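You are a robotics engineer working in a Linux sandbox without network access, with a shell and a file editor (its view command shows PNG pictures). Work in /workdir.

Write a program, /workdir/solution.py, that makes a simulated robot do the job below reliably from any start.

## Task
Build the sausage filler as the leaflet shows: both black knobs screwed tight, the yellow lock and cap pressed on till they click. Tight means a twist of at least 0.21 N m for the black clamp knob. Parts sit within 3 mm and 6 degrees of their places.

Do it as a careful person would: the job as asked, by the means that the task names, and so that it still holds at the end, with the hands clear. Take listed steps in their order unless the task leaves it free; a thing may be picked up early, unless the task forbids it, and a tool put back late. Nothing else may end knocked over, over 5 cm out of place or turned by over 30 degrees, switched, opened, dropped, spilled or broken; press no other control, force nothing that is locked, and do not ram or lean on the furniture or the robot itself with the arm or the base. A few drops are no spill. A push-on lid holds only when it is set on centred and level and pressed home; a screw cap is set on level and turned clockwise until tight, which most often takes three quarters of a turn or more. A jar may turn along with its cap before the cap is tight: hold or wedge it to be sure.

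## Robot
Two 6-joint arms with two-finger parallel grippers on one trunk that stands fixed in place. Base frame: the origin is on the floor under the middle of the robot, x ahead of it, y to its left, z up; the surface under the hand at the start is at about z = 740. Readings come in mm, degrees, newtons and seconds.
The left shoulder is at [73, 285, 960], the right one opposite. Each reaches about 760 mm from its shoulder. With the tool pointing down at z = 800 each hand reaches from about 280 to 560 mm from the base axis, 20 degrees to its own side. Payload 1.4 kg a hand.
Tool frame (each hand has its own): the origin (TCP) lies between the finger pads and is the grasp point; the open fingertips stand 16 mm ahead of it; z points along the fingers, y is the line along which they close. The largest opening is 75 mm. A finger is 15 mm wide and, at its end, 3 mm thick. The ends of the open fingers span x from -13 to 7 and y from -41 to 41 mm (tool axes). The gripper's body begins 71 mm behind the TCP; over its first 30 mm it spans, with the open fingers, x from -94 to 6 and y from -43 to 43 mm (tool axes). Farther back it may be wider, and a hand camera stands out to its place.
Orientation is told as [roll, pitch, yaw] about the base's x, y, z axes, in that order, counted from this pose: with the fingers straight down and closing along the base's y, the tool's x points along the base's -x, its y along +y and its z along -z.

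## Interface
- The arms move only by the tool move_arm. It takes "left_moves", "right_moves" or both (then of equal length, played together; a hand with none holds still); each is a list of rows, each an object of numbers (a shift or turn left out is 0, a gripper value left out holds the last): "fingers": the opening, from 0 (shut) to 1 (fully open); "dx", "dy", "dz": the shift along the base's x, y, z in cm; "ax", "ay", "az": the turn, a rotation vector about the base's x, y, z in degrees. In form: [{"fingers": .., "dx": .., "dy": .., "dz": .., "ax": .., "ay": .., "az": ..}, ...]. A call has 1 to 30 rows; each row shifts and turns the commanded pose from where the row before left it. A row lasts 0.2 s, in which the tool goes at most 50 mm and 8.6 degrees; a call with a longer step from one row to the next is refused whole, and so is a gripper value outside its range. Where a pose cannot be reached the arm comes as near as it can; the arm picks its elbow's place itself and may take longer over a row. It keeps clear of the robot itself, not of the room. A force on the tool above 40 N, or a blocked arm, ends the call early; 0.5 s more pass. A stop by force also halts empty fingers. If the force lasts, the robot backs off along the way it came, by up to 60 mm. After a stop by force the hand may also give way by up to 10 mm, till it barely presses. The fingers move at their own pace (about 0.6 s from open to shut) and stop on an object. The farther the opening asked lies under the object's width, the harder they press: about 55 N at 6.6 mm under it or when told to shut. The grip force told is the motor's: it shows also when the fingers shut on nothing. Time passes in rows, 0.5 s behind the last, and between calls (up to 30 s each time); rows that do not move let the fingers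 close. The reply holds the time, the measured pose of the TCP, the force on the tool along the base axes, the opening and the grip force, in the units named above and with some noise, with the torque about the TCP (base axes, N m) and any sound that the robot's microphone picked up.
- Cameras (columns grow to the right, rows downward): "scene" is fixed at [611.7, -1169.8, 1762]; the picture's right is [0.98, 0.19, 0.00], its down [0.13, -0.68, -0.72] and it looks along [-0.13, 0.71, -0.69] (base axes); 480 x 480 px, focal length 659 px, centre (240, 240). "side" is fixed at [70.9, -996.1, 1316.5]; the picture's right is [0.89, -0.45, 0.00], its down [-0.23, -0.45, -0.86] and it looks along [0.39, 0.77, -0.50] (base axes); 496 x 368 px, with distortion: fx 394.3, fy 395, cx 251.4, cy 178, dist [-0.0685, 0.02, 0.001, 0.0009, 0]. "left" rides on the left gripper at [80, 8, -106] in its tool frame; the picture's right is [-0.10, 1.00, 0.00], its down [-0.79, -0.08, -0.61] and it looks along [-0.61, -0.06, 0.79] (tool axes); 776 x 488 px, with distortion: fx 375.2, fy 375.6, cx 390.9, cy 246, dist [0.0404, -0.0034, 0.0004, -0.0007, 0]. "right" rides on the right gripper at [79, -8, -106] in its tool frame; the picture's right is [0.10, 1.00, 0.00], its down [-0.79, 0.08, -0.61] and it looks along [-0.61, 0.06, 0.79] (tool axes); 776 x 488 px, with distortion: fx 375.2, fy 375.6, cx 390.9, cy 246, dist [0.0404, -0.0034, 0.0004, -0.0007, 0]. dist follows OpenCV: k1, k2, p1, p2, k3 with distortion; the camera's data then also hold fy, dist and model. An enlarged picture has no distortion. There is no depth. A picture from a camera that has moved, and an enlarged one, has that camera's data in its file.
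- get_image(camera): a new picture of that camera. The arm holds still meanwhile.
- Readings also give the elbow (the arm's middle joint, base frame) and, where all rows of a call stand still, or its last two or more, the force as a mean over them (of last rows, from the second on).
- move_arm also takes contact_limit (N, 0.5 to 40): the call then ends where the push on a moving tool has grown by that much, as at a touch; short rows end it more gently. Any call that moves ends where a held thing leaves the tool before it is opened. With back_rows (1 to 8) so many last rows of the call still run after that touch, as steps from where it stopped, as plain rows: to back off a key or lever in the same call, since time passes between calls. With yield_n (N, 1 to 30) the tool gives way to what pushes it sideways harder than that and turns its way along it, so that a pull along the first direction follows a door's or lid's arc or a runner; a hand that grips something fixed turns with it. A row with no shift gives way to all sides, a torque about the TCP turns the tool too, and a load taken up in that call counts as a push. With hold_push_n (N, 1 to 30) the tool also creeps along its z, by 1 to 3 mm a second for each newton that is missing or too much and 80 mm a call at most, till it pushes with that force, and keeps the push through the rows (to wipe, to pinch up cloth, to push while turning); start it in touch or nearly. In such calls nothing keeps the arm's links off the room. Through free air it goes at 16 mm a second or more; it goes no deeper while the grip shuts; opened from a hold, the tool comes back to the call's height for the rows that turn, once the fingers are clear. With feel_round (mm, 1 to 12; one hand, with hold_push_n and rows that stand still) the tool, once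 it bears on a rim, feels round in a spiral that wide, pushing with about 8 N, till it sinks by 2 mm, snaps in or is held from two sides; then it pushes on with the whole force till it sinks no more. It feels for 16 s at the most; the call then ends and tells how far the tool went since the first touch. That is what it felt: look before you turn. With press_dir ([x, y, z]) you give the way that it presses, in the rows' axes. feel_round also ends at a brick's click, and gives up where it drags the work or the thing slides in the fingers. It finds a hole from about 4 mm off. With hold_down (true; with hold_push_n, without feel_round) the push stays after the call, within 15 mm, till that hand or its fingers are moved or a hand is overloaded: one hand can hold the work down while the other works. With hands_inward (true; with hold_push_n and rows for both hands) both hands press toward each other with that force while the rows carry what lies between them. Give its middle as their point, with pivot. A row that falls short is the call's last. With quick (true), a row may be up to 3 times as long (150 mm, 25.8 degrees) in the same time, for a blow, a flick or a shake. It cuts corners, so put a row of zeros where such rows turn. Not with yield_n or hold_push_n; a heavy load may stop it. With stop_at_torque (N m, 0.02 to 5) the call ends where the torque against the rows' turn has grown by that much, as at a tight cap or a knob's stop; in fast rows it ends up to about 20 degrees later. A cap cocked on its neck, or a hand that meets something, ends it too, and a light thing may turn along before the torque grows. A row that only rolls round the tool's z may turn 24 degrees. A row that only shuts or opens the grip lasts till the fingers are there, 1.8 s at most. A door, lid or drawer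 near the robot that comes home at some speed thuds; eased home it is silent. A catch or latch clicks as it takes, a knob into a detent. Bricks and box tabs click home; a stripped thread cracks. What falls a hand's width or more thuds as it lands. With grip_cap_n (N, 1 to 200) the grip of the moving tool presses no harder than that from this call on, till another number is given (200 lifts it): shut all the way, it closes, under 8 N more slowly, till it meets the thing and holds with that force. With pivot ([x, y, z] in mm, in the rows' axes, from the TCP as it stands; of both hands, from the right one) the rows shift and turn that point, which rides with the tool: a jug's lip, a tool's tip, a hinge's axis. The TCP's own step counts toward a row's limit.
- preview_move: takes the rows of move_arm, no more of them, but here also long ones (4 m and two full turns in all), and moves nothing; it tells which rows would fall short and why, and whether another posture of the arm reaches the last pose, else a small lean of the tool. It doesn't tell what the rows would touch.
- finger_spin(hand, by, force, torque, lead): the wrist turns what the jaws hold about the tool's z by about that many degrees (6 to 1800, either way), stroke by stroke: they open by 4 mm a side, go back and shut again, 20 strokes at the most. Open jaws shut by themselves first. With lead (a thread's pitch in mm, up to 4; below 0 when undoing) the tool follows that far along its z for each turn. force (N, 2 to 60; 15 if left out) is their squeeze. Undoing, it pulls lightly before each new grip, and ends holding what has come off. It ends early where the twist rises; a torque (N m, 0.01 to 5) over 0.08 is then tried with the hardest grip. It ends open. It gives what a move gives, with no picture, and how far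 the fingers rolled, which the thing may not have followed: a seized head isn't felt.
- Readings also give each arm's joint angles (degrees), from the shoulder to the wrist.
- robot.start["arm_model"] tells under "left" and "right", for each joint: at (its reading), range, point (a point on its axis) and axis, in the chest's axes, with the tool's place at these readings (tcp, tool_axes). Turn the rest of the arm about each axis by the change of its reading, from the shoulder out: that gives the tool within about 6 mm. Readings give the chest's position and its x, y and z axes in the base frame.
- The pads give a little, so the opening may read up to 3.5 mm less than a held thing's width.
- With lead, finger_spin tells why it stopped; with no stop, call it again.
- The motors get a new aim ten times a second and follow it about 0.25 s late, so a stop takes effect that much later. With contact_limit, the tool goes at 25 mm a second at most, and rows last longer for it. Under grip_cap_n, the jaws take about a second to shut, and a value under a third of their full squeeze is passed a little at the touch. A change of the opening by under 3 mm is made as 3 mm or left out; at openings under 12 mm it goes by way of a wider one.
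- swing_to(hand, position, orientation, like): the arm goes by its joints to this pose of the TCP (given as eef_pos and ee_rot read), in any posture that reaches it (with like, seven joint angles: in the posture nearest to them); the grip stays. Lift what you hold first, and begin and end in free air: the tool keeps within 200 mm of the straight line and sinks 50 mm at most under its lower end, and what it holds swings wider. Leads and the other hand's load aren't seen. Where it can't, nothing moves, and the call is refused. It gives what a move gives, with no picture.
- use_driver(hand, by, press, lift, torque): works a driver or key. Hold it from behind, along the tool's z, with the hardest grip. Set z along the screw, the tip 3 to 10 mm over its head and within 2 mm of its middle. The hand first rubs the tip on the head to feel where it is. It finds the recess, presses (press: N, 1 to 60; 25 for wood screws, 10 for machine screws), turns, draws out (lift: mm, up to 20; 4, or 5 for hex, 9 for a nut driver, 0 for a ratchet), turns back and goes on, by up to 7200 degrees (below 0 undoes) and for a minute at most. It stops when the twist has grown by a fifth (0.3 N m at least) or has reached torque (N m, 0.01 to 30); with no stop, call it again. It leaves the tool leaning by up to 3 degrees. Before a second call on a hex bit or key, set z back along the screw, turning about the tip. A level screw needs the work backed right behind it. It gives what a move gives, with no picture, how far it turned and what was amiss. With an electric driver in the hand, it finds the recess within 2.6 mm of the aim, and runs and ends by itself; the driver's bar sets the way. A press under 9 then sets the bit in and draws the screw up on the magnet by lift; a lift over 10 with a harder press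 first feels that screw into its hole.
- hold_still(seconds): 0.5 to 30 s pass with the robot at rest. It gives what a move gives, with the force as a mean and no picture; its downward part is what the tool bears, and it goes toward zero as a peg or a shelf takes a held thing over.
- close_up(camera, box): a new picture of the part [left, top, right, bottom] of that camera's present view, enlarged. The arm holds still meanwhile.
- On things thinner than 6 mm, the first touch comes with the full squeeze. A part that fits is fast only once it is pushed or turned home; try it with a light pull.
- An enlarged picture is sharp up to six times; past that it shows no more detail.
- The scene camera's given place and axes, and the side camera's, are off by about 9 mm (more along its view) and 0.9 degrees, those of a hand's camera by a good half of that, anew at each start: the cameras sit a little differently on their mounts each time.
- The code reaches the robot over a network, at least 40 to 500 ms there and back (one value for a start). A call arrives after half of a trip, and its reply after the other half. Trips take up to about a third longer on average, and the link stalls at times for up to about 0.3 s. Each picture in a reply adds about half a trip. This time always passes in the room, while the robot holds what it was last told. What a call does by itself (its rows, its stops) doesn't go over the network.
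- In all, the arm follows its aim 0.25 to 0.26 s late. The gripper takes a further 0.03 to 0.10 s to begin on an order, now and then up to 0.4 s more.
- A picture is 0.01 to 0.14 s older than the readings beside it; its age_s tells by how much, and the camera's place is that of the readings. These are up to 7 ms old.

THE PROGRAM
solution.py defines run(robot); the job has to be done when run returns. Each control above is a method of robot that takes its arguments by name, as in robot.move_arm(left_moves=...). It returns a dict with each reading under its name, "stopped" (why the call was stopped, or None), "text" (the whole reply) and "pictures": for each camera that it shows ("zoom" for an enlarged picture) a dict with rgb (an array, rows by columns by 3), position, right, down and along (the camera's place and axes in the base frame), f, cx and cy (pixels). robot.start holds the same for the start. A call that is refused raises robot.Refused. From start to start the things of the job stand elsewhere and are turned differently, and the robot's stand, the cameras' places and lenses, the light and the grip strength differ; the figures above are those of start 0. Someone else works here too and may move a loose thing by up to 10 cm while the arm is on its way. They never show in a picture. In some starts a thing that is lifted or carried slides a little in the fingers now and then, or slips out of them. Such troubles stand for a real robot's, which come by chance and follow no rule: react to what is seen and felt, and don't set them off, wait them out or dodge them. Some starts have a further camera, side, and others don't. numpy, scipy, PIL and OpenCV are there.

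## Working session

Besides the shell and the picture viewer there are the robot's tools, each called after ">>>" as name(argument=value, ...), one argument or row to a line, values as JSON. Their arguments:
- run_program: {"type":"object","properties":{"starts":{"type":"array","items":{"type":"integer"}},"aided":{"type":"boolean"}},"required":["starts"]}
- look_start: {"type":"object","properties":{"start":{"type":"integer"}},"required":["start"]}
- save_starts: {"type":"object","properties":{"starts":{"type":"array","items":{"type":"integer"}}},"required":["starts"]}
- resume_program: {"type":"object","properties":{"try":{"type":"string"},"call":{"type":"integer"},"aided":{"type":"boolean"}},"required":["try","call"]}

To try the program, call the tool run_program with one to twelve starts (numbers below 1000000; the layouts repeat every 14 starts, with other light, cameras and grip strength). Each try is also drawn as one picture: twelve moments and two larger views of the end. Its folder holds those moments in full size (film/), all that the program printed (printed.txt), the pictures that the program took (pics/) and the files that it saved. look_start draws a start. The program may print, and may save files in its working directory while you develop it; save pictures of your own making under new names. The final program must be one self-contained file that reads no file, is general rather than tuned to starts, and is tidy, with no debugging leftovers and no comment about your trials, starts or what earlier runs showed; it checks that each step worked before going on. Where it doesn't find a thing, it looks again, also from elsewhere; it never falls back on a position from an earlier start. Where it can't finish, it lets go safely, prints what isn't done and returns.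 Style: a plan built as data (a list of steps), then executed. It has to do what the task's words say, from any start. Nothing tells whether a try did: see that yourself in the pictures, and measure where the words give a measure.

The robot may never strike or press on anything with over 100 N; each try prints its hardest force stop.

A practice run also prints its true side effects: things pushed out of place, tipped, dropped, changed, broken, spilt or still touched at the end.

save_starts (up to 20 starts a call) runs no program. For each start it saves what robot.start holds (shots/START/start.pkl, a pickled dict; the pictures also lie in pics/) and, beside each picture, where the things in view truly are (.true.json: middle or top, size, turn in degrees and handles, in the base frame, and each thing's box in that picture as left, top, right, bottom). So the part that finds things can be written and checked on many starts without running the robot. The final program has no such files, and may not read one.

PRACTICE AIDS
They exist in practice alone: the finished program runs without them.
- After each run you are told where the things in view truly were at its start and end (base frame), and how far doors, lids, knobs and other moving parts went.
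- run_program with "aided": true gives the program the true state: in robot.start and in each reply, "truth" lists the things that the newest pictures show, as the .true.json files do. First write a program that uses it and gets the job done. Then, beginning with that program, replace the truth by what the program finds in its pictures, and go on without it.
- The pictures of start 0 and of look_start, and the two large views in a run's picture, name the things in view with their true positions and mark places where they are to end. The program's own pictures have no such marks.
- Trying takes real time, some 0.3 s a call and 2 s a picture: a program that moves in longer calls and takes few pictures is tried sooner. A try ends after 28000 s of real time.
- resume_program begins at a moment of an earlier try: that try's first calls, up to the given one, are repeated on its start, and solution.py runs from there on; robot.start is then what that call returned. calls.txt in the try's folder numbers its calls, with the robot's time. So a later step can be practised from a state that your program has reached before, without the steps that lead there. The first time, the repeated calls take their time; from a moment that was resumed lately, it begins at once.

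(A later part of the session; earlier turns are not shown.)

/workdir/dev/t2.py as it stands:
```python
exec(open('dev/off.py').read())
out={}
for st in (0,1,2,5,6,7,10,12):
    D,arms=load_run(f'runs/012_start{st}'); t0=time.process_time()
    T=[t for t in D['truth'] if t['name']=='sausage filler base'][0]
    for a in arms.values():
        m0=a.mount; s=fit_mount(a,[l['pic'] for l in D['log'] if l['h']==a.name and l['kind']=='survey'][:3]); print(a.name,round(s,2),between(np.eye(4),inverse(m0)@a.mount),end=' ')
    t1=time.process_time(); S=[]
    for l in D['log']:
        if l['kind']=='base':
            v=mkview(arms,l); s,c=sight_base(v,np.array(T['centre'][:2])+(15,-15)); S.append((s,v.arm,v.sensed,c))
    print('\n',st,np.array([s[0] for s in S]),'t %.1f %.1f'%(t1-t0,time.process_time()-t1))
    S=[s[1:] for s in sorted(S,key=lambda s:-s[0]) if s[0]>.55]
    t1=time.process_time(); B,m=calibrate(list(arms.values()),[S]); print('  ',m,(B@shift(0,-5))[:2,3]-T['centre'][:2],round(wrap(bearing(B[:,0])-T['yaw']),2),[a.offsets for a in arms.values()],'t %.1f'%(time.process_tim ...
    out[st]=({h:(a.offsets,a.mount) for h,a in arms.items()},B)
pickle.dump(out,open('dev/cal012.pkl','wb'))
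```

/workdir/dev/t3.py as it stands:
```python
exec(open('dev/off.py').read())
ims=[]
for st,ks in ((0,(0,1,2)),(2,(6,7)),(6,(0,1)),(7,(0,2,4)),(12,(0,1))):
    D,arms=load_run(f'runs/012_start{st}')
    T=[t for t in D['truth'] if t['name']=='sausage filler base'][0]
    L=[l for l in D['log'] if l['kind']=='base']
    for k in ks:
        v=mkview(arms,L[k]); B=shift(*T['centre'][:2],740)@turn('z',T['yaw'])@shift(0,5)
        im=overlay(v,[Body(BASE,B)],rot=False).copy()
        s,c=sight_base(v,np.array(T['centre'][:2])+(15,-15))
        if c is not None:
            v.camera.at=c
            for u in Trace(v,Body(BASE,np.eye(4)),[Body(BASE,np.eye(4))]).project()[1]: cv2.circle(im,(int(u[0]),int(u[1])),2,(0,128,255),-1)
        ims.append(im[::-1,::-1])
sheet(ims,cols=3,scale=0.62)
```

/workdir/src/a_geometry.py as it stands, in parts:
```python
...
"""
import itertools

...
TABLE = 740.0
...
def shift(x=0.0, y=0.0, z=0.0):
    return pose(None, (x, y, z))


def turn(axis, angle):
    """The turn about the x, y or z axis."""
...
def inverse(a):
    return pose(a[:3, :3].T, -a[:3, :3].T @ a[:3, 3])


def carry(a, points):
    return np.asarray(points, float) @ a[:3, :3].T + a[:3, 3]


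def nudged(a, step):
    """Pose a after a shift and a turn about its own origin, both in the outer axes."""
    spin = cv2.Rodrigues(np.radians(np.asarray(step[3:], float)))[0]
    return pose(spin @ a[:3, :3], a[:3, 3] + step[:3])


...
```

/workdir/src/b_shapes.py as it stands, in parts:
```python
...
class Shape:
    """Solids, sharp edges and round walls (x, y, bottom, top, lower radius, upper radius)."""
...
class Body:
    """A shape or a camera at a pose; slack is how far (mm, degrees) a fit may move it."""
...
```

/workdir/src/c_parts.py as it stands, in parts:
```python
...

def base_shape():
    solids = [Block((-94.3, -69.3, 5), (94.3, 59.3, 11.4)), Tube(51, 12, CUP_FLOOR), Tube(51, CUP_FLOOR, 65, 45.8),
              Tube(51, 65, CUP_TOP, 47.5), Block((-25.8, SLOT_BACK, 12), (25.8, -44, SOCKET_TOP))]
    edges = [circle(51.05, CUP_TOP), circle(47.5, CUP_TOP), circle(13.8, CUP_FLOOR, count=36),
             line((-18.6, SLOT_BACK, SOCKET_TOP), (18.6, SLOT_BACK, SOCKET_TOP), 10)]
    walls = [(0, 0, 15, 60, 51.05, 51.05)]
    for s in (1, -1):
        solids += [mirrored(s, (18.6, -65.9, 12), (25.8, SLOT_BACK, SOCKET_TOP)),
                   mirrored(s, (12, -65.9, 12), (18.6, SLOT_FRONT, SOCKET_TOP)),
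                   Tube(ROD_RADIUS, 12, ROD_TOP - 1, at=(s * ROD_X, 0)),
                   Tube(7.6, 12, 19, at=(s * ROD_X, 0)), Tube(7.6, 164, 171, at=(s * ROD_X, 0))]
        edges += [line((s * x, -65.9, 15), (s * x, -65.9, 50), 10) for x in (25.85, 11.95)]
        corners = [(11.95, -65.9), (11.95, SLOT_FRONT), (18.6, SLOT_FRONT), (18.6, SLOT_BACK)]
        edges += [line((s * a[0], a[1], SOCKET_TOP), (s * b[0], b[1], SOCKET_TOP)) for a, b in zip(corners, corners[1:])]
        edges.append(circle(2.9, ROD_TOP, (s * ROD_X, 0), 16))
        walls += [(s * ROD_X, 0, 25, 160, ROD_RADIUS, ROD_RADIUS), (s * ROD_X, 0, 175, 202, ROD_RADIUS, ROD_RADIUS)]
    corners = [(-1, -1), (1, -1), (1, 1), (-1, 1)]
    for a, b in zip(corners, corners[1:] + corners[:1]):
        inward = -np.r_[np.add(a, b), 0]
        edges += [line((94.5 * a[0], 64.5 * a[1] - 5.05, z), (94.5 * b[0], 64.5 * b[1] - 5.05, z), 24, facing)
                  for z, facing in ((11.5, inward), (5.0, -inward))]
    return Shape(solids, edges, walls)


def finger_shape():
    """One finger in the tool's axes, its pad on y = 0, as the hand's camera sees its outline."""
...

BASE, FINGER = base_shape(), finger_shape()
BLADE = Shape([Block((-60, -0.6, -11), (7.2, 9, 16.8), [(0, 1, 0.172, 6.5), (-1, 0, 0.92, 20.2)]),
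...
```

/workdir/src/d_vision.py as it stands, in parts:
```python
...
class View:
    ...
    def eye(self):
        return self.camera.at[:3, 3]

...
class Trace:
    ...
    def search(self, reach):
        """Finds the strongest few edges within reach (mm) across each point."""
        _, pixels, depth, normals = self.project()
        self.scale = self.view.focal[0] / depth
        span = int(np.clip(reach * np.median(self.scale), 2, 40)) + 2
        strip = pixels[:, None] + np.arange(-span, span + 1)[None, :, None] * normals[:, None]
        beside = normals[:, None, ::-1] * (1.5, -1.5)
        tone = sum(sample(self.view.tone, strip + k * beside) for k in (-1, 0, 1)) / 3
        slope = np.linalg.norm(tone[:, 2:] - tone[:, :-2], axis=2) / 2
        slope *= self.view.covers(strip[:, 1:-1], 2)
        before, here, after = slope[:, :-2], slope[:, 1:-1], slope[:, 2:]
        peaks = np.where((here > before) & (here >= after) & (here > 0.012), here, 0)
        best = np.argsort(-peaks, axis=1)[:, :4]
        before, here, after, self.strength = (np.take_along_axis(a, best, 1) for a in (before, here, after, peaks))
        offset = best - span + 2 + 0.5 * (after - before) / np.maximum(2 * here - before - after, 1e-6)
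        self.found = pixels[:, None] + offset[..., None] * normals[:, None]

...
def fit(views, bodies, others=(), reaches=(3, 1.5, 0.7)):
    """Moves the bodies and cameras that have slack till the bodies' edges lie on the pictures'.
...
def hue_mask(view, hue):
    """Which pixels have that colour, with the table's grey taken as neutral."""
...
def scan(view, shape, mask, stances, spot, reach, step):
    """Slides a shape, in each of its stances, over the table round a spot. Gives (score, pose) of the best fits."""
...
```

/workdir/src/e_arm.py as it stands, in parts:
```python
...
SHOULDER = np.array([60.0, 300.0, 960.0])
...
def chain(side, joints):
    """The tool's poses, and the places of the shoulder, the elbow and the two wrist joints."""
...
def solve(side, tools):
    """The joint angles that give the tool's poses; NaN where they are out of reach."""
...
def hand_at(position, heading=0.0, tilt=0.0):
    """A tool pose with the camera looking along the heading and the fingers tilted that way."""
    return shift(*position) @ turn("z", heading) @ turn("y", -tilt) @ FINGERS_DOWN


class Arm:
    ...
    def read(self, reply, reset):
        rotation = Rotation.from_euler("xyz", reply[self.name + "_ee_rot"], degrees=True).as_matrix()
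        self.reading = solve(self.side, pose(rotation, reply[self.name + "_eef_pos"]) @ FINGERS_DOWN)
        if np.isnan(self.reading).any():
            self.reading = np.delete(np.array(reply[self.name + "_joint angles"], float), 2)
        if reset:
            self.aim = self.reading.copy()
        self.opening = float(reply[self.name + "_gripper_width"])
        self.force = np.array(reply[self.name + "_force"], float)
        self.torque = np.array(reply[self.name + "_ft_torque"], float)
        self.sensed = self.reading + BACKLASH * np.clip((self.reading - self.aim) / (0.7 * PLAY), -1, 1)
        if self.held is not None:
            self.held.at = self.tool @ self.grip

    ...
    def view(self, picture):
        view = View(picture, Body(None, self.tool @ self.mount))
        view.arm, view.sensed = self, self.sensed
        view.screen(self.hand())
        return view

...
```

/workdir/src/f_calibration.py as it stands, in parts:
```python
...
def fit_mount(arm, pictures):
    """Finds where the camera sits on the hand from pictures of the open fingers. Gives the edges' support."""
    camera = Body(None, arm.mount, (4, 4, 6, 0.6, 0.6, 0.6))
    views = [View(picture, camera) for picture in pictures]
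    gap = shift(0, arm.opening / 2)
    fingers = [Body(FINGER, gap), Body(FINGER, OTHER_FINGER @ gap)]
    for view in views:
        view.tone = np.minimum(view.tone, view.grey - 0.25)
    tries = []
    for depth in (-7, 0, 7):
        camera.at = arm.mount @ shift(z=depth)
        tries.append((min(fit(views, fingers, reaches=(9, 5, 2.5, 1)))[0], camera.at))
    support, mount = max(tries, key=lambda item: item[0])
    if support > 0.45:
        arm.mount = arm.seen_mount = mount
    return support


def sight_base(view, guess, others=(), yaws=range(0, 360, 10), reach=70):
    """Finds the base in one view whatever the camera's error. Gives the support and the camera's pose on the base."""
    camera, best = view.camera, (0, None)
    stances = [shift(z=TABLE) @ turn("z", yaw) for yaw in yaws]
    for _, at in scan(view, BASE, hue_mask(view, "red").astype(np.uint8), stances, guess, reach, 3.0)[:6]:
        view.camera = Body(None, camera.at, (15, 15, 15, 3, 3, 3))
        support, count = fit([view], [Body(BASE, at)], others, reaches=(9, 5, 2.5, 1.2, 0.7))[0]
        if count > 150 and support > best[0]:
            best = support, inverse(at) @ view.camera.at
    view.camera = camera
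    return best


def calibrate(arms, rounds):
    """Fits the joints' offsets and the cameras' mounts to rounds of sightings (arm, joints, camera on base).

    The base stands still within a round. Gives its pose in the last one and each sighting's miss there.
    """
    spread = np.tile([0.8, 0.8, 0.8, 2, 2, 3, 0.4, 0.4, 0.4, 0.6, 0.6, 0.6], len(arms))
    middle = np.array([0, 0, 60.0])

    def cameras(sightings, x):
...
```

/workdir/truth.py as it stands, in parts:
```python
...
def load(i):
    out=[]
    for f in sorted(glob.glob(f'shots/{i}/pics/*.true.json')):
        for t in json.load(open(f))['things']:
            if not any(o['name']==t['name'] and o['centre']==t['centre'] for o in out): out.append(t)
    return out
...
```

View /tmp/m.png

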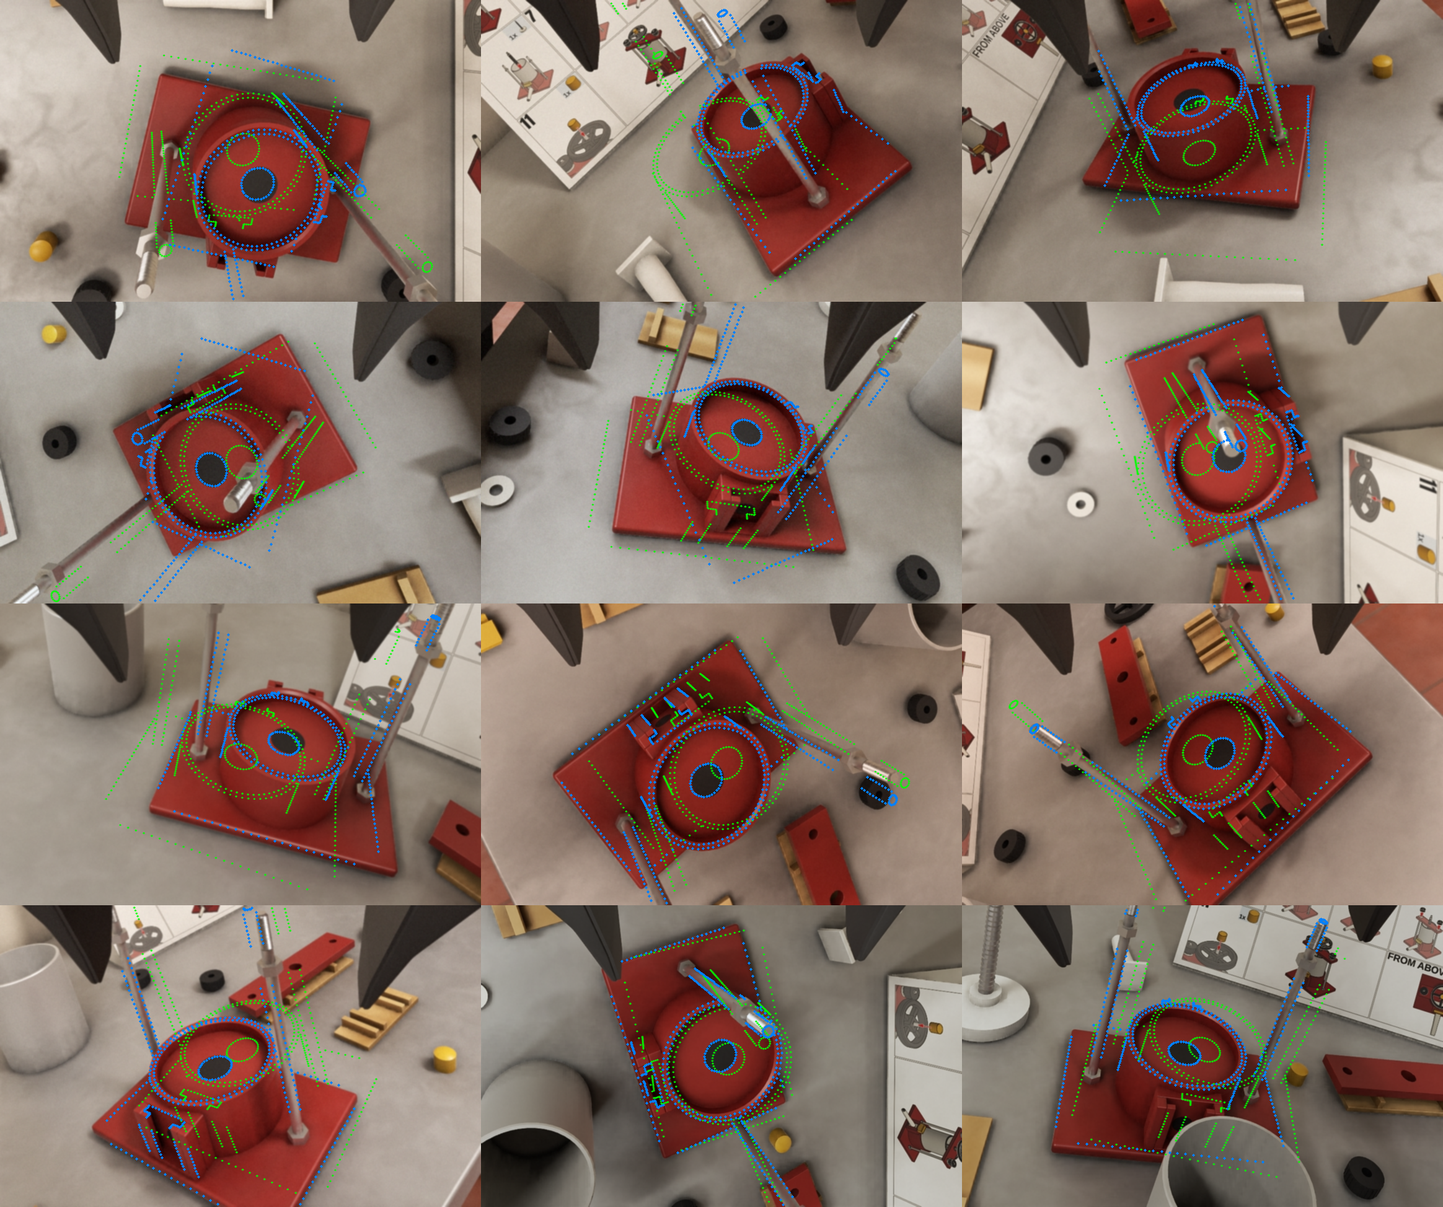

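```bash
cd /workdir; python3 - <<'EOF'
p='/workdir/src/c_parts.py'; s=open(p).read()
s=s.replace('''def base_shape():
''','''def base_shape(rough=False):
    """The base about its cup's axis, the socket towards -y. The rough one has only the edges that red borders on."""
''')
s=s.replace("    return Shape(solids, edges, walls)\n\n\ndef finger","    return Shape(solids, edges[2:3] + edges[-8:]) if rough else Shape(solids, edges, walls)\n\n\ndef finger")
s=s.replace("BASE, FINGER = base_shape(), finger_shape()","BASE, ROUGH_BASE, FINGER = base_shape(), base_shape(True), finger_shape()")
open(p,'w').write(s)
p='/workdir/src/f_calibration.py'; s=open(p).read()
a=s.index('def sight_base'); b=s.index('def calibrate')
s=s[:a]+'''def sight_base(view, guess, others=(), yaws=range(0, 180, 10), reach=80):
    """Finds the base in one view whatever the camera's error. Gives the support and the camera's pose on the base."""
    red = hue_mask(view, "red").astype(np.uint8)
    sharp, flat = copy.copy(view), copy.copy(view)
    flat.tone = cv2.GaussianBlur(np.dstack([cv2.morphologyEx(red, cv2.MORPH_CLOSE, np.ones((3, 3)))] * 3)
                                 .astype(np.float32), (0, 0), 1.5)
    found = scan(flat, ROUGH_BASE, red, [shift(z=TABLE) @ turn("z", yaw) for yaw in yaws], guess, reach, 5.0)
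    best = 0, None
    for _, at in found[:5]:
        for flipped in (at, at @ turn("z", 180)):
            flat.camera = sharp.camera = Body(None, view.camera.at, (20, 20, 20, 4, 4, 4))
            fit([flat], [Body(ROUGH_BASE, flipped)], others, reaches=(24, 14, 7, 3))
            support, count = fit([sharp], [Body(BASE, flipped)], others, reaches=(3, 1.5, 0.7))[0]
            if count > 150 and support > best[0]:
                best = support, inverse(flipped) @ sharp.camera.at
        if best[0] > 0.8:
            break
    return best


'''+s[b:]
s=s.replace("(-7, 0, 7)","(-14, -7, 0, 7, 14)").replace("(4, 4, 6, 0.6","(4, 4, 8, 0.6")
open(p,'w').write(s)
EOF
sed -i 's/^import itertools/import copy\nimport itertools/' src/a_geometry.py; sed -i 's/np.median(self.scale), 2, 40/np.median(self.scale), 2, 60/' src/d_vision.py
export OMP_NUM_THREADS=1 OPENBLAS_NUM_THREADS=1; python3 dev/t2.py
```

```text
left 0.92 [-0.55 -5.41  3.46  0.42 -0.19  0.17] right 0.92 [ 3.75 -2.   -3.25  0.86 -0.22  0.12] 
 0 [0.86 0.68 0.83 0.44 0.77 0.83 0.87 0.87] t 0.3 1.6
   [ 2.06  0.81  1.73  3.68  2.26  3.1  12.11] [-0.72 14.09] 2.21 [array([-1.07,  0.83, -0.43,  3.81,  4.1 ,  3.77]), array([ 1.75,  0.  , -0.6 , -0.31,  0.21, -0.96])] t 0.1
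left 0.87 [ 3.12  4.17 20.85  0.99 -0.52 -0.22] right 0.93 [ 1.12 -0.79 12.09  0.39  0.16  0.53] 
 1 [0.9  0.9  0.87 0.36 0.46 0.87 0.82 0.55] t 0.3 1.7
   [ 0.62  0.59  0.69  0.76  0.66 31.98] [  3.71 -13.85] -1.32 [array([ 1.52, -0.24, -0.08, -2.21,  0.9 , -0.62]), array([-0.81,  0.16, -0.04,  1.29,  1.57, -2.79])] t 0.2
left 0.91 [-2.12  4.2  -0.57  1.28  0.54 -0.51] right 0.89 [-3.6   0.69  5.32  0.71  0.06  0.17] 
 2 [0.83 0.88 0.87 0.52 0.84 0.86 0.47 0.58] t 0.3 1.7
   [ 1.94  1.33  1.09  0.55  1.92 11.45] [-9.35 -3.19] -0.82 [array([-0.57,  0.74, -0.19,  2.53, -0.63,  1.73]), array([ 0.41,  0.62, -0.12,  3.43,  3.2 , -0.49])] t 0.1
left 0.95 [-1.5   1.48  2.21  0.77 -0.43 -0.32] right 0.87 [ 1.95 -5.6   5.22  0.86 -0.04  0.2 ] 
 5 [0.89 0.89 0.55 0.87 0.86 0.75 0.81 0.57] t 0.3 1.6
   [ 3.33  1.98  2.33  3.16  0.94  1.29 14.12  5.12] [1.12 1.14] 0.67 [array([ 0.12, -0.43, -0.34,  0.34,  0.82,  1.72]), array([ 0.69,  0.32, -1.16,  0.38,  1.19, -2.54])] t 0.2
left 0.87 [ 3.72 -3.53  4.38  0.38 -0.53 -0.2 ] right 0.82 [  1.73   1.85 -14.4    0.03  -0.09   0.44] 
 6 [0.8  0.46 0.35 0.37 0.83 0.88 0.88 0.59] t 0.3 2.0
   [ 1.17  1.42  1.21  0.43 23.41] [-12.24   3.75] 0.66 [array([-1.35,  0.3 ,  0.18,  5.15, -1.29, -0.47]), array([ 0.13, -0.33,  0.67,  2.47, -0.17,  0.87])] t 0.2
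left 0.94 [-2.67 -2.61  0.75  0.3  -0.27 -0.54] right 0.83 [-4.58  4.53  5.04  0.04  0.32 -0.27] 
 7 [0.9  0.87 0.9  0.88 0.82 0.54 0.83 0.4 ] t 0.3 1.5
   [1.43 0.95 1.42 1.51 0.74 1.2 ] [-12.66 -19.51] -3.58 [array([ 3.99,  0.8 , -1.59, -2.08,  3.69, -2.27]), array([-1.31,  0.63, -0.16,  4.79,  0.41,  1.3 ])] t 0.1
left 0.92 [-0.77 -2.7  -3.38  1.57 -0.44 -0.02] right 0.92 [ 0.25 -2.08 -6.08  0.2  -0.28 -0.12] 
 10 [0.92 0.92 0.85 0.89 0.87 0.88 0.88 0.59] t 0.3 1.3
   [ 1.51  1.96  1.35  2.48  6.1   2.23  2.47 14.18] [-1.07 -4.76] -1.44 [array([ 1.08,  0.3 , -0.65, -0.24,  1.09, -4.31]), array([-0.69,  0.52, -0.46,  2.07,  0.35, -2.46])] t 0.2
left 0.94 [ 5.51 -2.5   0.95  0.02 -0.79 -0.22] right 0.9 [-1.03  4.79  2.03  0.59 -0.14  0.21] 
 12 [0.88 0.84 0.9  0.92 0.83 0.87 0.91 0.51] t 0.3 1.4
   [0.88 3.14 1.86 1.5  1.48 0.9  3.28] [7.92 3.63] 0.1 [array([-0.63,  0.3 , -0.51, -0.87, -0.47, -5.87]), array([ 0.29, -0.25, -0.39, -1.37, -0.04, -0.2 ])] t 0.2
```

```bash
cd /workdir; sed -i 's/for st,ks in .*/for st,ks in ((0,(3,)),(1,(3,4,7)),(2,(3,6)),(5,(2,)),(6,(1,2,3)),(7,(7,)),(10,(7,))):/' dev/t3.py; sed -i 's/im=overlay(v,\[Body(BASE,B)\],rot=False).copy()/im=overlay(v,[],rot=False).copy()/' dev/t3.py; python3 dev/t3.py
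```

```text
(no output)
```

View /tmp/m.png

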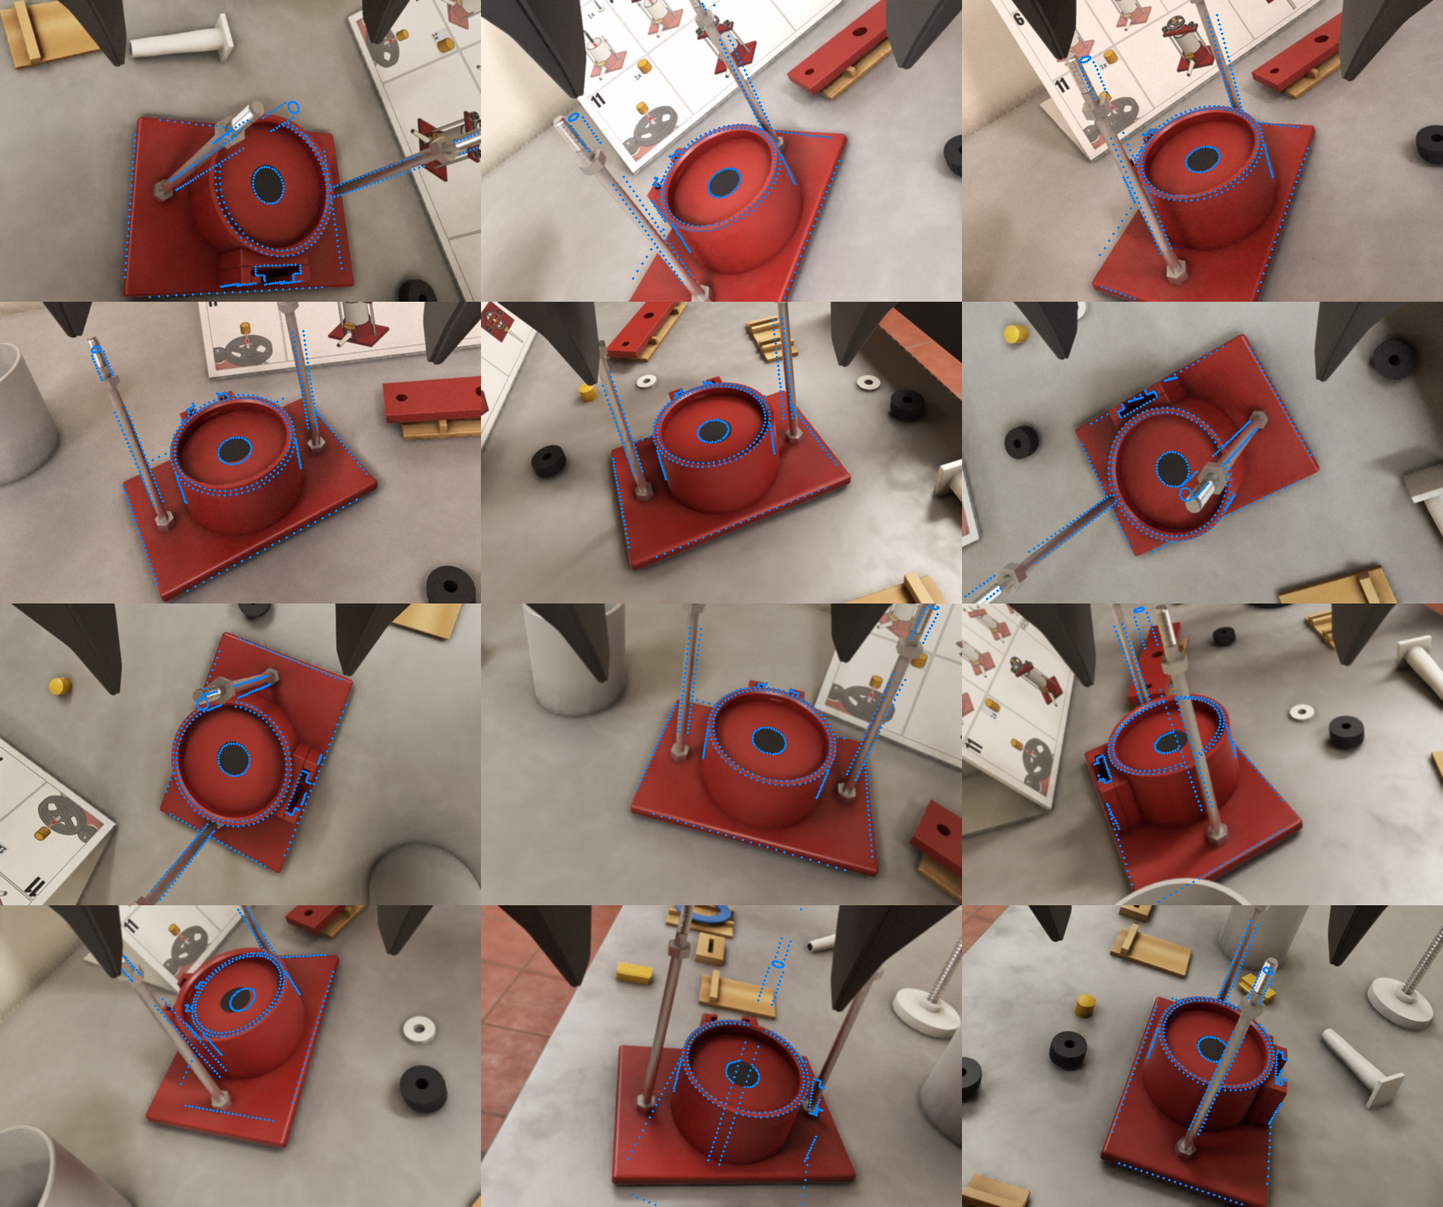

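```bash
cd /workdir; python3 - <<'EOF'
p='/workdir/src/f_calibration.py'; s=open(p).read()
a=s.index('    best = 0, None\n    for _, at in found[:5]'); b=s.index('def calibrate')
s=s[:a]+'''    base, tries = Body(BASE, np.eye(4)), [(0, None)]

    def polish(camera):
        sharp.camera = Body(None, camera, (20, 20, 20, 4, 4, 4))
        support, count = fit([sharp], [base], reaches=(6, 3, 3, 1.5, 0.7))[0]
        tries.append((support * (count > 150), sharp.camera.at))
        return max(tries, key=lambda item: item[0])

    best = tries[0]
    for (_, at), flip in itertools.product(found[:6], (0, 180)):
        if best[0] < 0.8 or flip:
            flat.camera = Body(None, inverse(at @ turn("z", flip)) @ view.camera.at, (20, 20, 20, 4, 4, 4))
            fit([flat], [Body(ROUGH_BASE, base.at)], reaches=(24, 14, 14, 7, 3))
            best = polish(flat.camera.at)
        if best[0] >= 0.8 and flip:
            break
    for _ in range(14):
        if 0 < best[0] < 0.82:
            best = polish(nudged(shift(z=60), CHANCE.normal(0, (2, 2, 4, 1.5, 1.5, 1.5))) @ shift(z=-60) @ best[1])
    return best


'''+s[b:]
s=s.replace("def sight_base(view, guess, others=(), yaws","def sight_base(view, guess, yaws")
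open(p,'w').write(s)
EOF
sed -i 's/^UP = np.array.*/&\nCHANCE = np.random.default_rng(0)/' src/a_geometry.py
sed -i "s/if s\[0\]>.55\]/if s[0]>.74]; SS[st]=[(a.name,q,c,a.seen_mount) for a,q,c in S],T/; s/^out={}/out={}; SS={}/" dev/t2.py; echo "pickle.dump(SS,open('dev/sight012.pkl','wb'))" >> dev/t2.py
export OMP_NUM_THREADS=1 OPENBLAS_NUM_THREADS=1; python3 dev/t2.py | grep -v '^left'
```

```text
 0 [0.87 0.88 0.83 0.56 0.93 0.86 0.9  0.87] t 0.4 2.4
   [2.6  1.93 2.23 0.74 1.98 1.48 3.04] [-1.32 13.96] 2.2 [array([-1.09,  0.8 , -0.27,  3.72,  3.99,  3.77]), array([ 1.72, -0.18, -0.24, -0.53,  0.18, -1.14])] t 0.1
 1 [0.9  0.9  0.87 0.87 0.84 0.87 0.83 0.89] t 0.3 2.4
   [0.9  1.16 1.04 0.89 1.06 1.3  1.29 0.9 ] [  4.4  -14.86] -1.21 [array([ 1.66,  0.01, -0.49, -2.11,  1.  , -0.29]), array([-1.12,  0.52, -0.54,  1.62,  1.24, -3.19])] t 0.2
 2 [0.87 0.89 0.87 0.88 0.84 0.88 0.87 0.85] t 0.3 1.9
   [2.5  2.7  1.66 2.09 1.54 2.75 0.6  2.43] [-12.22  -7.26] -1.06 [array([-0.04,  0.94, -0.43,  2.28, -0.55,  1.91]), array([-0.42, -0.23,  0.39,  3.51,  2.75, -0.83])] t 0.1
 5 [0.89 0.9  0.93 0.87 0.86 0.8  0.86 0.86] t 0.3 2.2
   [4.06 3.14 3.   1.7  0.49 0.69 1.11 0.38] [1.77 3.01] 0.81 [array([-0.29, -0.05, -0.55,  0.29,  0.65,  1.32]), array([ 0.71,  0.48, -0.84, -0.24,  1.  , -2.54])] t 0.2
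 6 [0.82 0.86 0.75 0.84 0.87 0.88 0.88 0.84] t 0.3 3.1
   [1.53 1.35 3.18 0.89 1.36 1.31 3.63 1.99] [-12.93   5.14] 1.14 [array([-1.26,  0.28, -0.03,  5.7 , -1.62, -0.44]), array([ 0.19,  0.05,  0.01,  2.83, -0.29,  0.39])] t 0.2
 7 [0.9  0.89 0.9  0.88 0.82 0.79 0.84 0.81] t 0.3 2.8
   [2.09 1.79 2.2  1.73 1.56 1.21 1.76 2.39] [ -6.18 -16.55] -2.16 [array([ 3.41,  0.89, -1.63, -2.33,  3.81, -1.27]), array([-2.49,  0.4 ,  0.18,  3.24, -0.15, -1.69])] t 0.1
 10 [0.92 0.92 0.9  0.89 0.87 0.88 0.88 0.86] t 0.3 1.5
   [2.07 3.92 2.02 2.76 1.27 1.2  1.75 1.8 ] [-1.57 -6.47] -1.14 [array([ 1.28,  0.19, -0.43, -0.48,  1.13, -3.81]), array([-0.9 ,  0.4 , -0.31,  1.99,  0.04, -2.86])] t 0.2
 12 [0.88 0.84 0.9  0.92 0.83 0.87 0.91 0.84] t 0.4 1.8
   [0.97 3.48 1.97 1.51 1.25 0.8  1.07 3.34] [7.92 3.39] 0.15 [array([-0.61,  0.3 , -0.5 , -0.9 , -0.45, -5.79]), array([ 0.26, -0.39, -0.21, -1.5 , -0.08, -0.09])] t 0.2
```

```bash
cd /workdir; cat > dev/t4.py <<'EOF'
exec(open('dev/off.py').read())
SS=pickle.load(open('dev/sight012.pkl','rb'))
def grav(side,q):
    def U(q):
        t,j=chain(side,q); g=j[...,3,:]+t[...,:3,:3]@np.array([10,0,70.]); z=j[...,2]
        return 9.81e-3*(1.2*z[...,1]/2+0.9*(z[...,1]+z[...,2])/2+0.4*z[...,2]+0.4*z[...,3]+0.8*g[...,2])
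    return np.stack([-(U(q+np.eye(6)[j]*.01)-U(q))/np.radians(.01) for j in range(6)],-1)
A=[]
for st,(S,T) in SS.items():
    B=shift(*T['centre'][:2],740)@turn('z',T['yaw'])@shift(0,5)
    for h,side in(('left',1),('right',-1)):
        s=[x for x in S if x[0]==h]; q=np.array([x[1] for x in s]); A.append(dict(st=st,side=side,q=q,C=np.array([x[2] for x in s]),M=s[0][3],B=B,g=grav(side,q)))
def miss(a,off,mt,flex,root,b,sgn=np.zeros(6)):
    sh=SHOULDER*(1,a['side'],1)
    cam=nudged(shift(*sh),root)@shift(*-sh)@chain(a['side'],a['q']+off+flex*a['g']+sgn*np.tanh(a['g']/.05))[0]@nudged(np.eye(4),mt)@a['M']
    E=inverse(a['B']@shift(b[0],b[1])@turn('z',b[2]))@cam@np.linalg.inv(a['C']); m=np.array([0,0,60.])
    return np.c_[E[:,:3,:3]@m+E[:,:3,3]-m,Rotation.from_matrix(E[:,:3,:3]).as_rotvec(degrees=True)]
def test(name,flex=0,root=(0,0),so=(1,1,1,3,3,3),sm=(.4,.6),sg=0,show=False):
    R=[];X=[];cost=0
    for a in A:
        sig=np.r_[so,[sm[0]]*3,[sm[1]]*3,np.ones(6)*flex+1e-5,[root[0]+1e-4]*3,[root[1]+1e-4]*3,.3,.3,.3,np.ones(6)*sg+1e-5]
        f=lambda x:(lambda y:miss(a,y[:6],y[6:12],y[12:18],y[18:24],y[24:27],y[27:]))(x*sig)
        s=least_squares(lambda x:np.r_[(f(x)/[.5,.5,.5,.15,.15,.15]).ravel(),x],np.zeros(len(sig))); R.append(f(s.x)); X.append(s.x*sig)
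        cost+=s.cost+0.5*np.linalg.slogdet(s.jac.T@s.jac)[1]
    R=np.vstack(R); X=np.array(X); print(name,'evidence cost %.0f'%cost,'rms',np.sqrt((R**2).mean(0)))
    if show: print(X[:,:24]); print(X.mean(0)); print(X.std(0))
test('plain'); test('mount free',sm=(3,.6)); test('flex',flex=np.array([0,.1,.1,1,1,1])); test('flex big',flex=np.array([0,.3,.3,3,3,1]))
test('root',root=(3,.5)); test('root t',root=(5,0)); test('root r',root=(0,1)); test('sgn',sg=.3);test('flex+root',flex=np.array([0,.1,.1,1,1,1]),root=(4,.3),show=True)
EOF
export OMP_NUM_THREADS=1 OPENBLAS_NUM_THREADS=1; python3 dev/t4.py
```

```text
plain evidence cost 1702 rms [1.35 1.41 0.84 0.24 0.25 0.12]
mount free evidence cost 1127 rms [0.63 0.6  0.89 0.26 0.26 0.13]
flex evidence cost 1228 rms [0.79 0.69 0.74 0.28 0.28 0.13]
flex big evidence cost 1235 rms [0.75 0.66 0.7  0.29 0.28 0.13]
root evidence cost 713 rms [0.4  0.3  0.32 0.08 0.09 0.1 ]
root t evidence cost 777 rms [0.47 0.34 0.45 0.18 0.22 0.1 ]
root r evidence cost 1429 rms [1.11 1.04 0.85 0.23 0.26 0.1 ]
sgn evidence cost 1274 rms [0.93 0.76 1.   0.28 0.28 0.13]
flex+root evidence cost 712 rms [0.3  0.24 0.26 0.08 0.09 0.09]
[[  0.14   0.41  -0.3    4.35   3.9    3.26  -0.19  -0.14   0.06  -0.11  -0.73   0.11   0.     0.05  -0.03  -0.89  -0.19  -0.17  11.44  -4.77   0.67   0.18  -0.18
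   -0.01]
 [ -0.2    0.44   0.04  -1.34   0.15  -0.93  -0.36   0.08  -0.11  -0.01  -0.69  -0.17   0.     0.     0.     0.55  -0.26  -0.04  -6.46   2.05   1.95  -0.21  -0.47
   -0.02]
 [  0.29  -0.37  -0.03  -2.62   0.91  -0.53  -0.25  -0.02  -0.15  -0.26  -0.6    0.05   0.     0.03   0.01   0.63   0.3    0.02  -9.87   1.27   0.67  -0.01  -0.18
   -0.03]
 [  0.03   0.32  -0.19   1.53   1.14  -3.38  -0.06   0.11  -0.02  -0.09  -0.61  -0.32   0.     0.02  -0.01   0.15   0.39   0.18   2.89   4.     0.02  -0.09  -0.28
    0.  ]
 [ -0.94   0.26  -0.24   2.3   -1.02   2.09   0.06  -0.1   -0.06  -0.43  -0.67   0.09  -0.     0.05   0.     0.16   0.9   -0.27   4.63   0.62  -0.31   0.38  -0.57
    0.08]
 [  0.28   0.63  -0.01   3.52   2.67  -1.07  -0.25  -0.01  -0.03  -0.09  -0.67  -0.03   0.    -0.1   -0.01   0.64  -0.13  -0.28  12.2    2.86  -2.26  -0.14  -0.44
    0.03]
 [  0.46   0.66  -0.07  -0.74   0.71   1.63  -0.14  -0.04  -0.18  -0.1   -0.89   0.    -0.     0.03   0.     0.19  -0.69  -0.08  -3.42   2.92   3.07   0.16  -0.44
   -0.04]
 [  0.4   -0.46  -0.18  -0.36   1.03  -2.2    0.01   0.08   0.01  -0.08  -0.81  -0.23  -0.     0.05  -0.     0.03  -0.43  -0.18  -3.42   1.49  -0.17  -0.11  -0.2
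    0.04]
 [ -0.79   0.85  -0.02   5.45  -1.46  -0.74  -0.22  -0.11   0.03  -0.19  -0.83   0.22  -0.    -0.01  -0.01  -0.56  -0.76  -0.    13.35   0.82   1.67  -0.52   0.21
    0.07]
 [ -0.41   0.33   0.18   2.49  -0.26   1.03  -0.42   0.16   0.03  -0.07  -0.59  -0.23  -0.     0.     0.01  -0.32  -0.48  -0.07   7.59   0.15   0.34  -0.09  -0.26
   -0.04]
 [  1.16   0.2   -0.77  -2.43   3.55  -1.78  -0.13  -0.13  -0.11  -0.23  -0.77   0.3   -0.     0.05  -0.05   0.47   0.72  -0.24  -8.75  -1.43  -0.85   0.09  -0.63
   -0.1 ]
 [ -0.58   0.1   -0.31   3.8   -0.12  -2.06  -0.23   0.06   0.09  -0.07  -0.81  -0.19   0.     0.01  -0.01   0.63   0.24  -0.1   11.44   4.64  -2.67  -0.19   0.06
   -0.05]
 [  0.12   0.9   -0.21  -0.86   0.99  -3.99  -0.29  -0.03  -0.14  -0.14  -0.67   0.22  -0.    -0.01  -0.     0.5    0.29   0.03  -4.56  -3.33   1.94   0.15  -0.64
   -0.01]
 [ -0.16   0.43  -0.32   2.26   0.01  -3.16  -0.44  -0.     0.06   0.05  -0.83  -0.12  -0.     0.01  -0.02  -0.22   0.01  -0.36   5.48   1.3   -1.06  -0.04  -0.2
   -0.01]
 [ -0.15   0.28  -0.2   -1.24  -0.56  -5.72  -0.2    0.    -0.09  -0.09  -0.63   0.23  -0.     0.01  -0.     0.47   0.44  -0.26  -3.94  -0.88   0.79   0.17  -0.39
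    0.01]
 [  0.02   0.13  -0.19  -1.61  -0.07  -0.3   -0.34  -0.09  -0.14  -0.03  -0.58   0.15   0.     0.05  -0.03  -0.17  -0.19   0.13 -10.    -1.02  -0.33  -0.1   -0.57
    0.  ]]
[-0.02  0.32 -0.18  0.91  0.72 -1.12 -0.22 -0.01 -0.05 -0.12 -0.71  0.   -0.    0.02 -0.01  0.14  0.01 -0.11  1.16  0.67  0.22 -0.02 -0.32 -0.01 -0.01  0.01  0.03 -0.
  0.   -0.    0.    0.   -0.  ]
[0.5  0.36 0.2  2.52 1.48 2.29 0.14 0.09 0.08 0.11 0.1  0.19 0.   0.04 0.02 0.45 0.47 0.15 8.14 2.44 1.48 0.2  0.23 0.04 0.04 0.03 0.21 0.   0.   0.   0.   0.   0.  ]
```

```bash
cd /workdir; python3 - <<'EOF'
exec(open('dev/off.py').read())
G=nudged(np.eye(4),np.array([-0.25,0,-0.05,0,-0.75,0]))
print(carry(G,[(6.5, 3.09, 15), (6.5, 7.64, -11.4), (6.5, 25.3, -54.4),(5.5, 0.07, 16), (-4.3, 0.07, 16.1), (-17, 0.07, 2.3), (-39, 1.5, -21.5)]))
s=open('dev/t4.py').read()
s=s.replace("M=s[0][3]","M=nudged(np.eye(4),np.array([-0.25,0,-0.05,0,-0.75,0]))@s[0][3]").replace("[root[0]+1e-4]*3","np.ones(3)*root[0]+1e-4")
s=s[:s.index("test('plain')")]+'''
r=np.array([8,4,2.])
test('root t',root=(r,0),sm=(.3,.3)); test('root t+r',root=(r,.3),sm=(.3,.3)); test('root t+flex',root=(r,0),sm=(.3,.3),flex=np.array([0,.05,.05,.5,.5,.5]));test('root t+sgn',root=(r,0),sm=(.3,.3),sg=.15)
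test('tight',root=(r,0),sm=(.3,.3),so=(.5,.5,.4,3,2,3),show=False)
# shared flex
def shared(fl,sg):
    R=[];X=[];cost=0
    for a in A:
        sig=np.r_[.5,.5,.4,3,2,3,[.3]*6,r,.3,.3,.3]
        f=lambda x:(lambda y:miss(a,y[:6],y[6:12],fl,np.r_[y[12:15],0,0,0],y[15:],sg))(x*sig)
        s=least_squares(lambda x:np.r_[(f(x)/[.5,.5,.5,.15,.15,.15]).ravel(),x],a.get('x',np.zeros(len(sig))),max_nfev=4); a['x']=s.x; R.append(s.fun); X.append(s.x*sig)
    shared.X=np.array(X)
    return np.concatenate(R)
shared(np.zeros(6),np.zeros(6)); x=np.zeros(6)
for it in range(2):
    mk=lambda x:(np.r_[0,x[:4],0],np.r_[0,0,0,0,x[4:]])
    r0=shared(*mk(x)); J=np.array([(shared(*mk(x+0.02*e))-r0)/0.02 for e in np.eye(6)]).T; x=x-np.linalg.lstsq(J,r0,rcond=None)[0]; print(x,np.sqrt(np.diag(np.linalg.inv(J.T@J))),r0@r0/2)
r0=shared(*mk(x)); print(r0@r0/2); X=shared.X; print(X.mean(0),X.std(0)); print(np.linalg.lstsq(X[:,3:6],X[:,12:15],rcond=None)[0]); sd=np.array([a['side'] for a in A]); print(np.linalg.lstsq(X[:,3:6]*sd[:,None],X[:,12:15],rcond=None)[0])
'''
open('dev/t4.py','w').write(s)
EOF
export OMP_NUM_THREADS=1 OPENBLAS_NUM_THREADS=1; python3 dev/t4.py
```

```text
[[  6.05   3.09  15.03]
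 [  6.4    7.64 -11.36]
 [  6.96  25.3  -54.36]
 [  5.04   0.07  16.02]
 [ -4.76   0.07  15.99]
 [-17.28   0.07   2.03]
 [-38.97   1.5  -22.06]]
root t evidence cost 726 rms [0.5  0.35 0.47 0.18 0.22 0.1 ]
root t+r evidence cost 635 rms [0.41 0.3  0.3  0.09 0.1  0.1 ]
root t+flex evidence cost 678 rms [0.4  0.28 0.41 0.13 0.15 0.1 ]
root t+sgn evidence cost 687 rms [0.51 0.33 0.4  0.14 0.16 0.1 ]
tight evidence cost 710 rms [0.54 0.37 0.48 0.18 0.23 0.1 ]
[ 0.02 -0.09  0.25 -0.41  0.04 -0.06] [0.01 0.03 0.13 0.13 0.03 0.05] 283.209937774351
[ 0.02 -0.09  0.25 -0.41  0.04 -0.06] [0.01 0.03 0.13 0.13 0.03 0.05] 258.97835281610327
258.9782625654
[-0.15  0.2   0.01  1.03  0.8  -1.47 -0.09 -0.03 -0.05 -0.13 -0.01  0.02  0.58  0.53 -0.05 -0.    0.    0.03] [0.37 0.28 0.21 2.47 1.49 2.41 0.11 0.13 0.11 0.11 0.1  0.11 9.9  3.28 1.51 0.02 0.02 0.23]
[[ 3.44  0.56 -0.4 ]
 [-0.78 -0.75  0.14]
 [ 0.71 -0.1   0.06]]
[[ 0.75  0.02  0.1 ]
 [-1.65 -1.33  0.3 ]
 [ 1.19  0.61 -0.1 ]]
```

```bash
cd /workdir; python3 - <<'EOF'
s=open('dev/t4.py').read()
exec(s[:s.index("r=np.array([8,4,2.])")])
E=[]
for a in A:
    sig=np.r_[.5,.5,.4,3,2,3,[.3]*6,8,4,2,.35,.35,1e-3,.3,.3,.3]
    f=lambda x:(lambda y:miss(a,y[:6],y[6:12],0,y[12:18],y[18:]))(x*sig)
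    y=least_squares(lambda x:np.r_[(f(x)/[.5,.5,.5,.15,.15,.15]).ravel(),x],np.zeros(len(sig))).x*sig
    st=pickle.load(open(f"shots/{a['st']}/start.pkl",'rb')); h='left' if a['side']>0 else 'right'; sh=SHOULDER*(1,a['side'],1)
    out=[]
    for q in (np.delete(st[h+'_joint angles'],2),solve(a['side'],hand_at((400,a['side']*150,800))),solve(a['side'],hand_at((400,a['side']*300,800)))):
        out+=list((nudged(shift(*sh),y[12:18])@shift(*-sh)@chain(a['side'],q+y[:6])[0]-chain(a['side'],q)[0])[:3,3])
    E.append(out); print(a['st'],h,np.array(out),y[12:17])
print(np.mean(E,0),np.std(E,0))
EOF
```

```text
0 left [ 9.93 11.94 -3.1   1.32  9.26 -0.42 -2.91  3.69  1.89] [14.05 -3.74 -0.08  0.3  -0.07]
0 right [-1.93  0.7   0.83 -1.25  0.16  0.61 -1.83 -0.79  1.33] [-6.08  2.22  1.28 -0.18 -0.61]
1 left [-1.38 -2.69  0.31 -0.77 -1.99  0.23 -0.55  2.23  0.37] [-11.83  -0.06   1.21   0.    -0.05]
1 right [-0.25 -4.44  0.05 -1.46 -4.79 -0.05 -2.82 -2.91  1.09] [ 2.55  3.4   0.63 -0.24 -0.08]
2 left [ 2.43  8.13 -2.    0.5   8.39  0.55 -0.56  4.87  2.65] [ 7.37  3.93  0.35  0.79 -0.4 ]
2 right [-1.45 10.27  2.21  0.61 -9.15  1.27 -2.29 -3.75  2.57] [12.76  2.76 -2.1  -0.09 -0.44]
5 left [-0.75  0.03  0.98 -1.2   0.75  0.56 -0.94  0.68  1.49] [-2.57  1.96  2.26  0.11 -0.77]
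5 right [-4.3  -3.34  2.58 -2.15 -1.31  0.39 -2.6  -2.88  1.39] [-7.25  2.21  1.11 -0.28 -0.2 ]
6 left [-0.99 16.81  4.62 -6.05  9.4   2.94 -7.36  0.03  1.45] [17.32  3.09 -0.89 -0.7  -0.07]
6 right [-0.48 -5.73  0.94 -0.54 -5.64  1.23 -1.72 -1.03  1.62] [ 9.41 -1.12 -1.35 -0.03 -0.5 ]
7 left [ 0.16 -8.96 -1.81  3.09 -1.68 -0.24  2.64  4.16  1.8 ] [-12.88  -3.64   1.35   0.38  -0.39]
7 right [-2.99  2.43  1.59 -1.44 -6.79  0.26 -3.35 -1.33  1.11] [12.    3.03 -1.36 -0.3   0.19]
10 left [-0.45 -0.27  0.57 -0.19  1.52  0.49 -0.87  2.65  1.79] [-5.06 -3.9   1.65  0.31 -0.5 ]
10 right [ 0.16 -6.07  0.34 -0.45 -5.7   0.35 -1.1  -2.63  0.92] [ 6.63  0.41 -0.62 -0.15 -0.2 ]
12 left [-0.69 -0.72  0.15  1.39  2.3   0.71  1.86  4.11  1.58] [-4.46 -1.04  0.8   0.39 -0.27]
12 right [-4.22 -6.4   0.16 -1.47  1.43  0.45 -1.03 -1.09  0.9 ] [-10.09  -0.52   0.46  -0.12  -0.72]
[-0.45  0.73  0.53 -0.63 -0.24  0.58 -1.59  0.38  1.5 ] [3.13 7.18 1.78 1.92 5.47 0.75 2.16 2.78 0.57]
```

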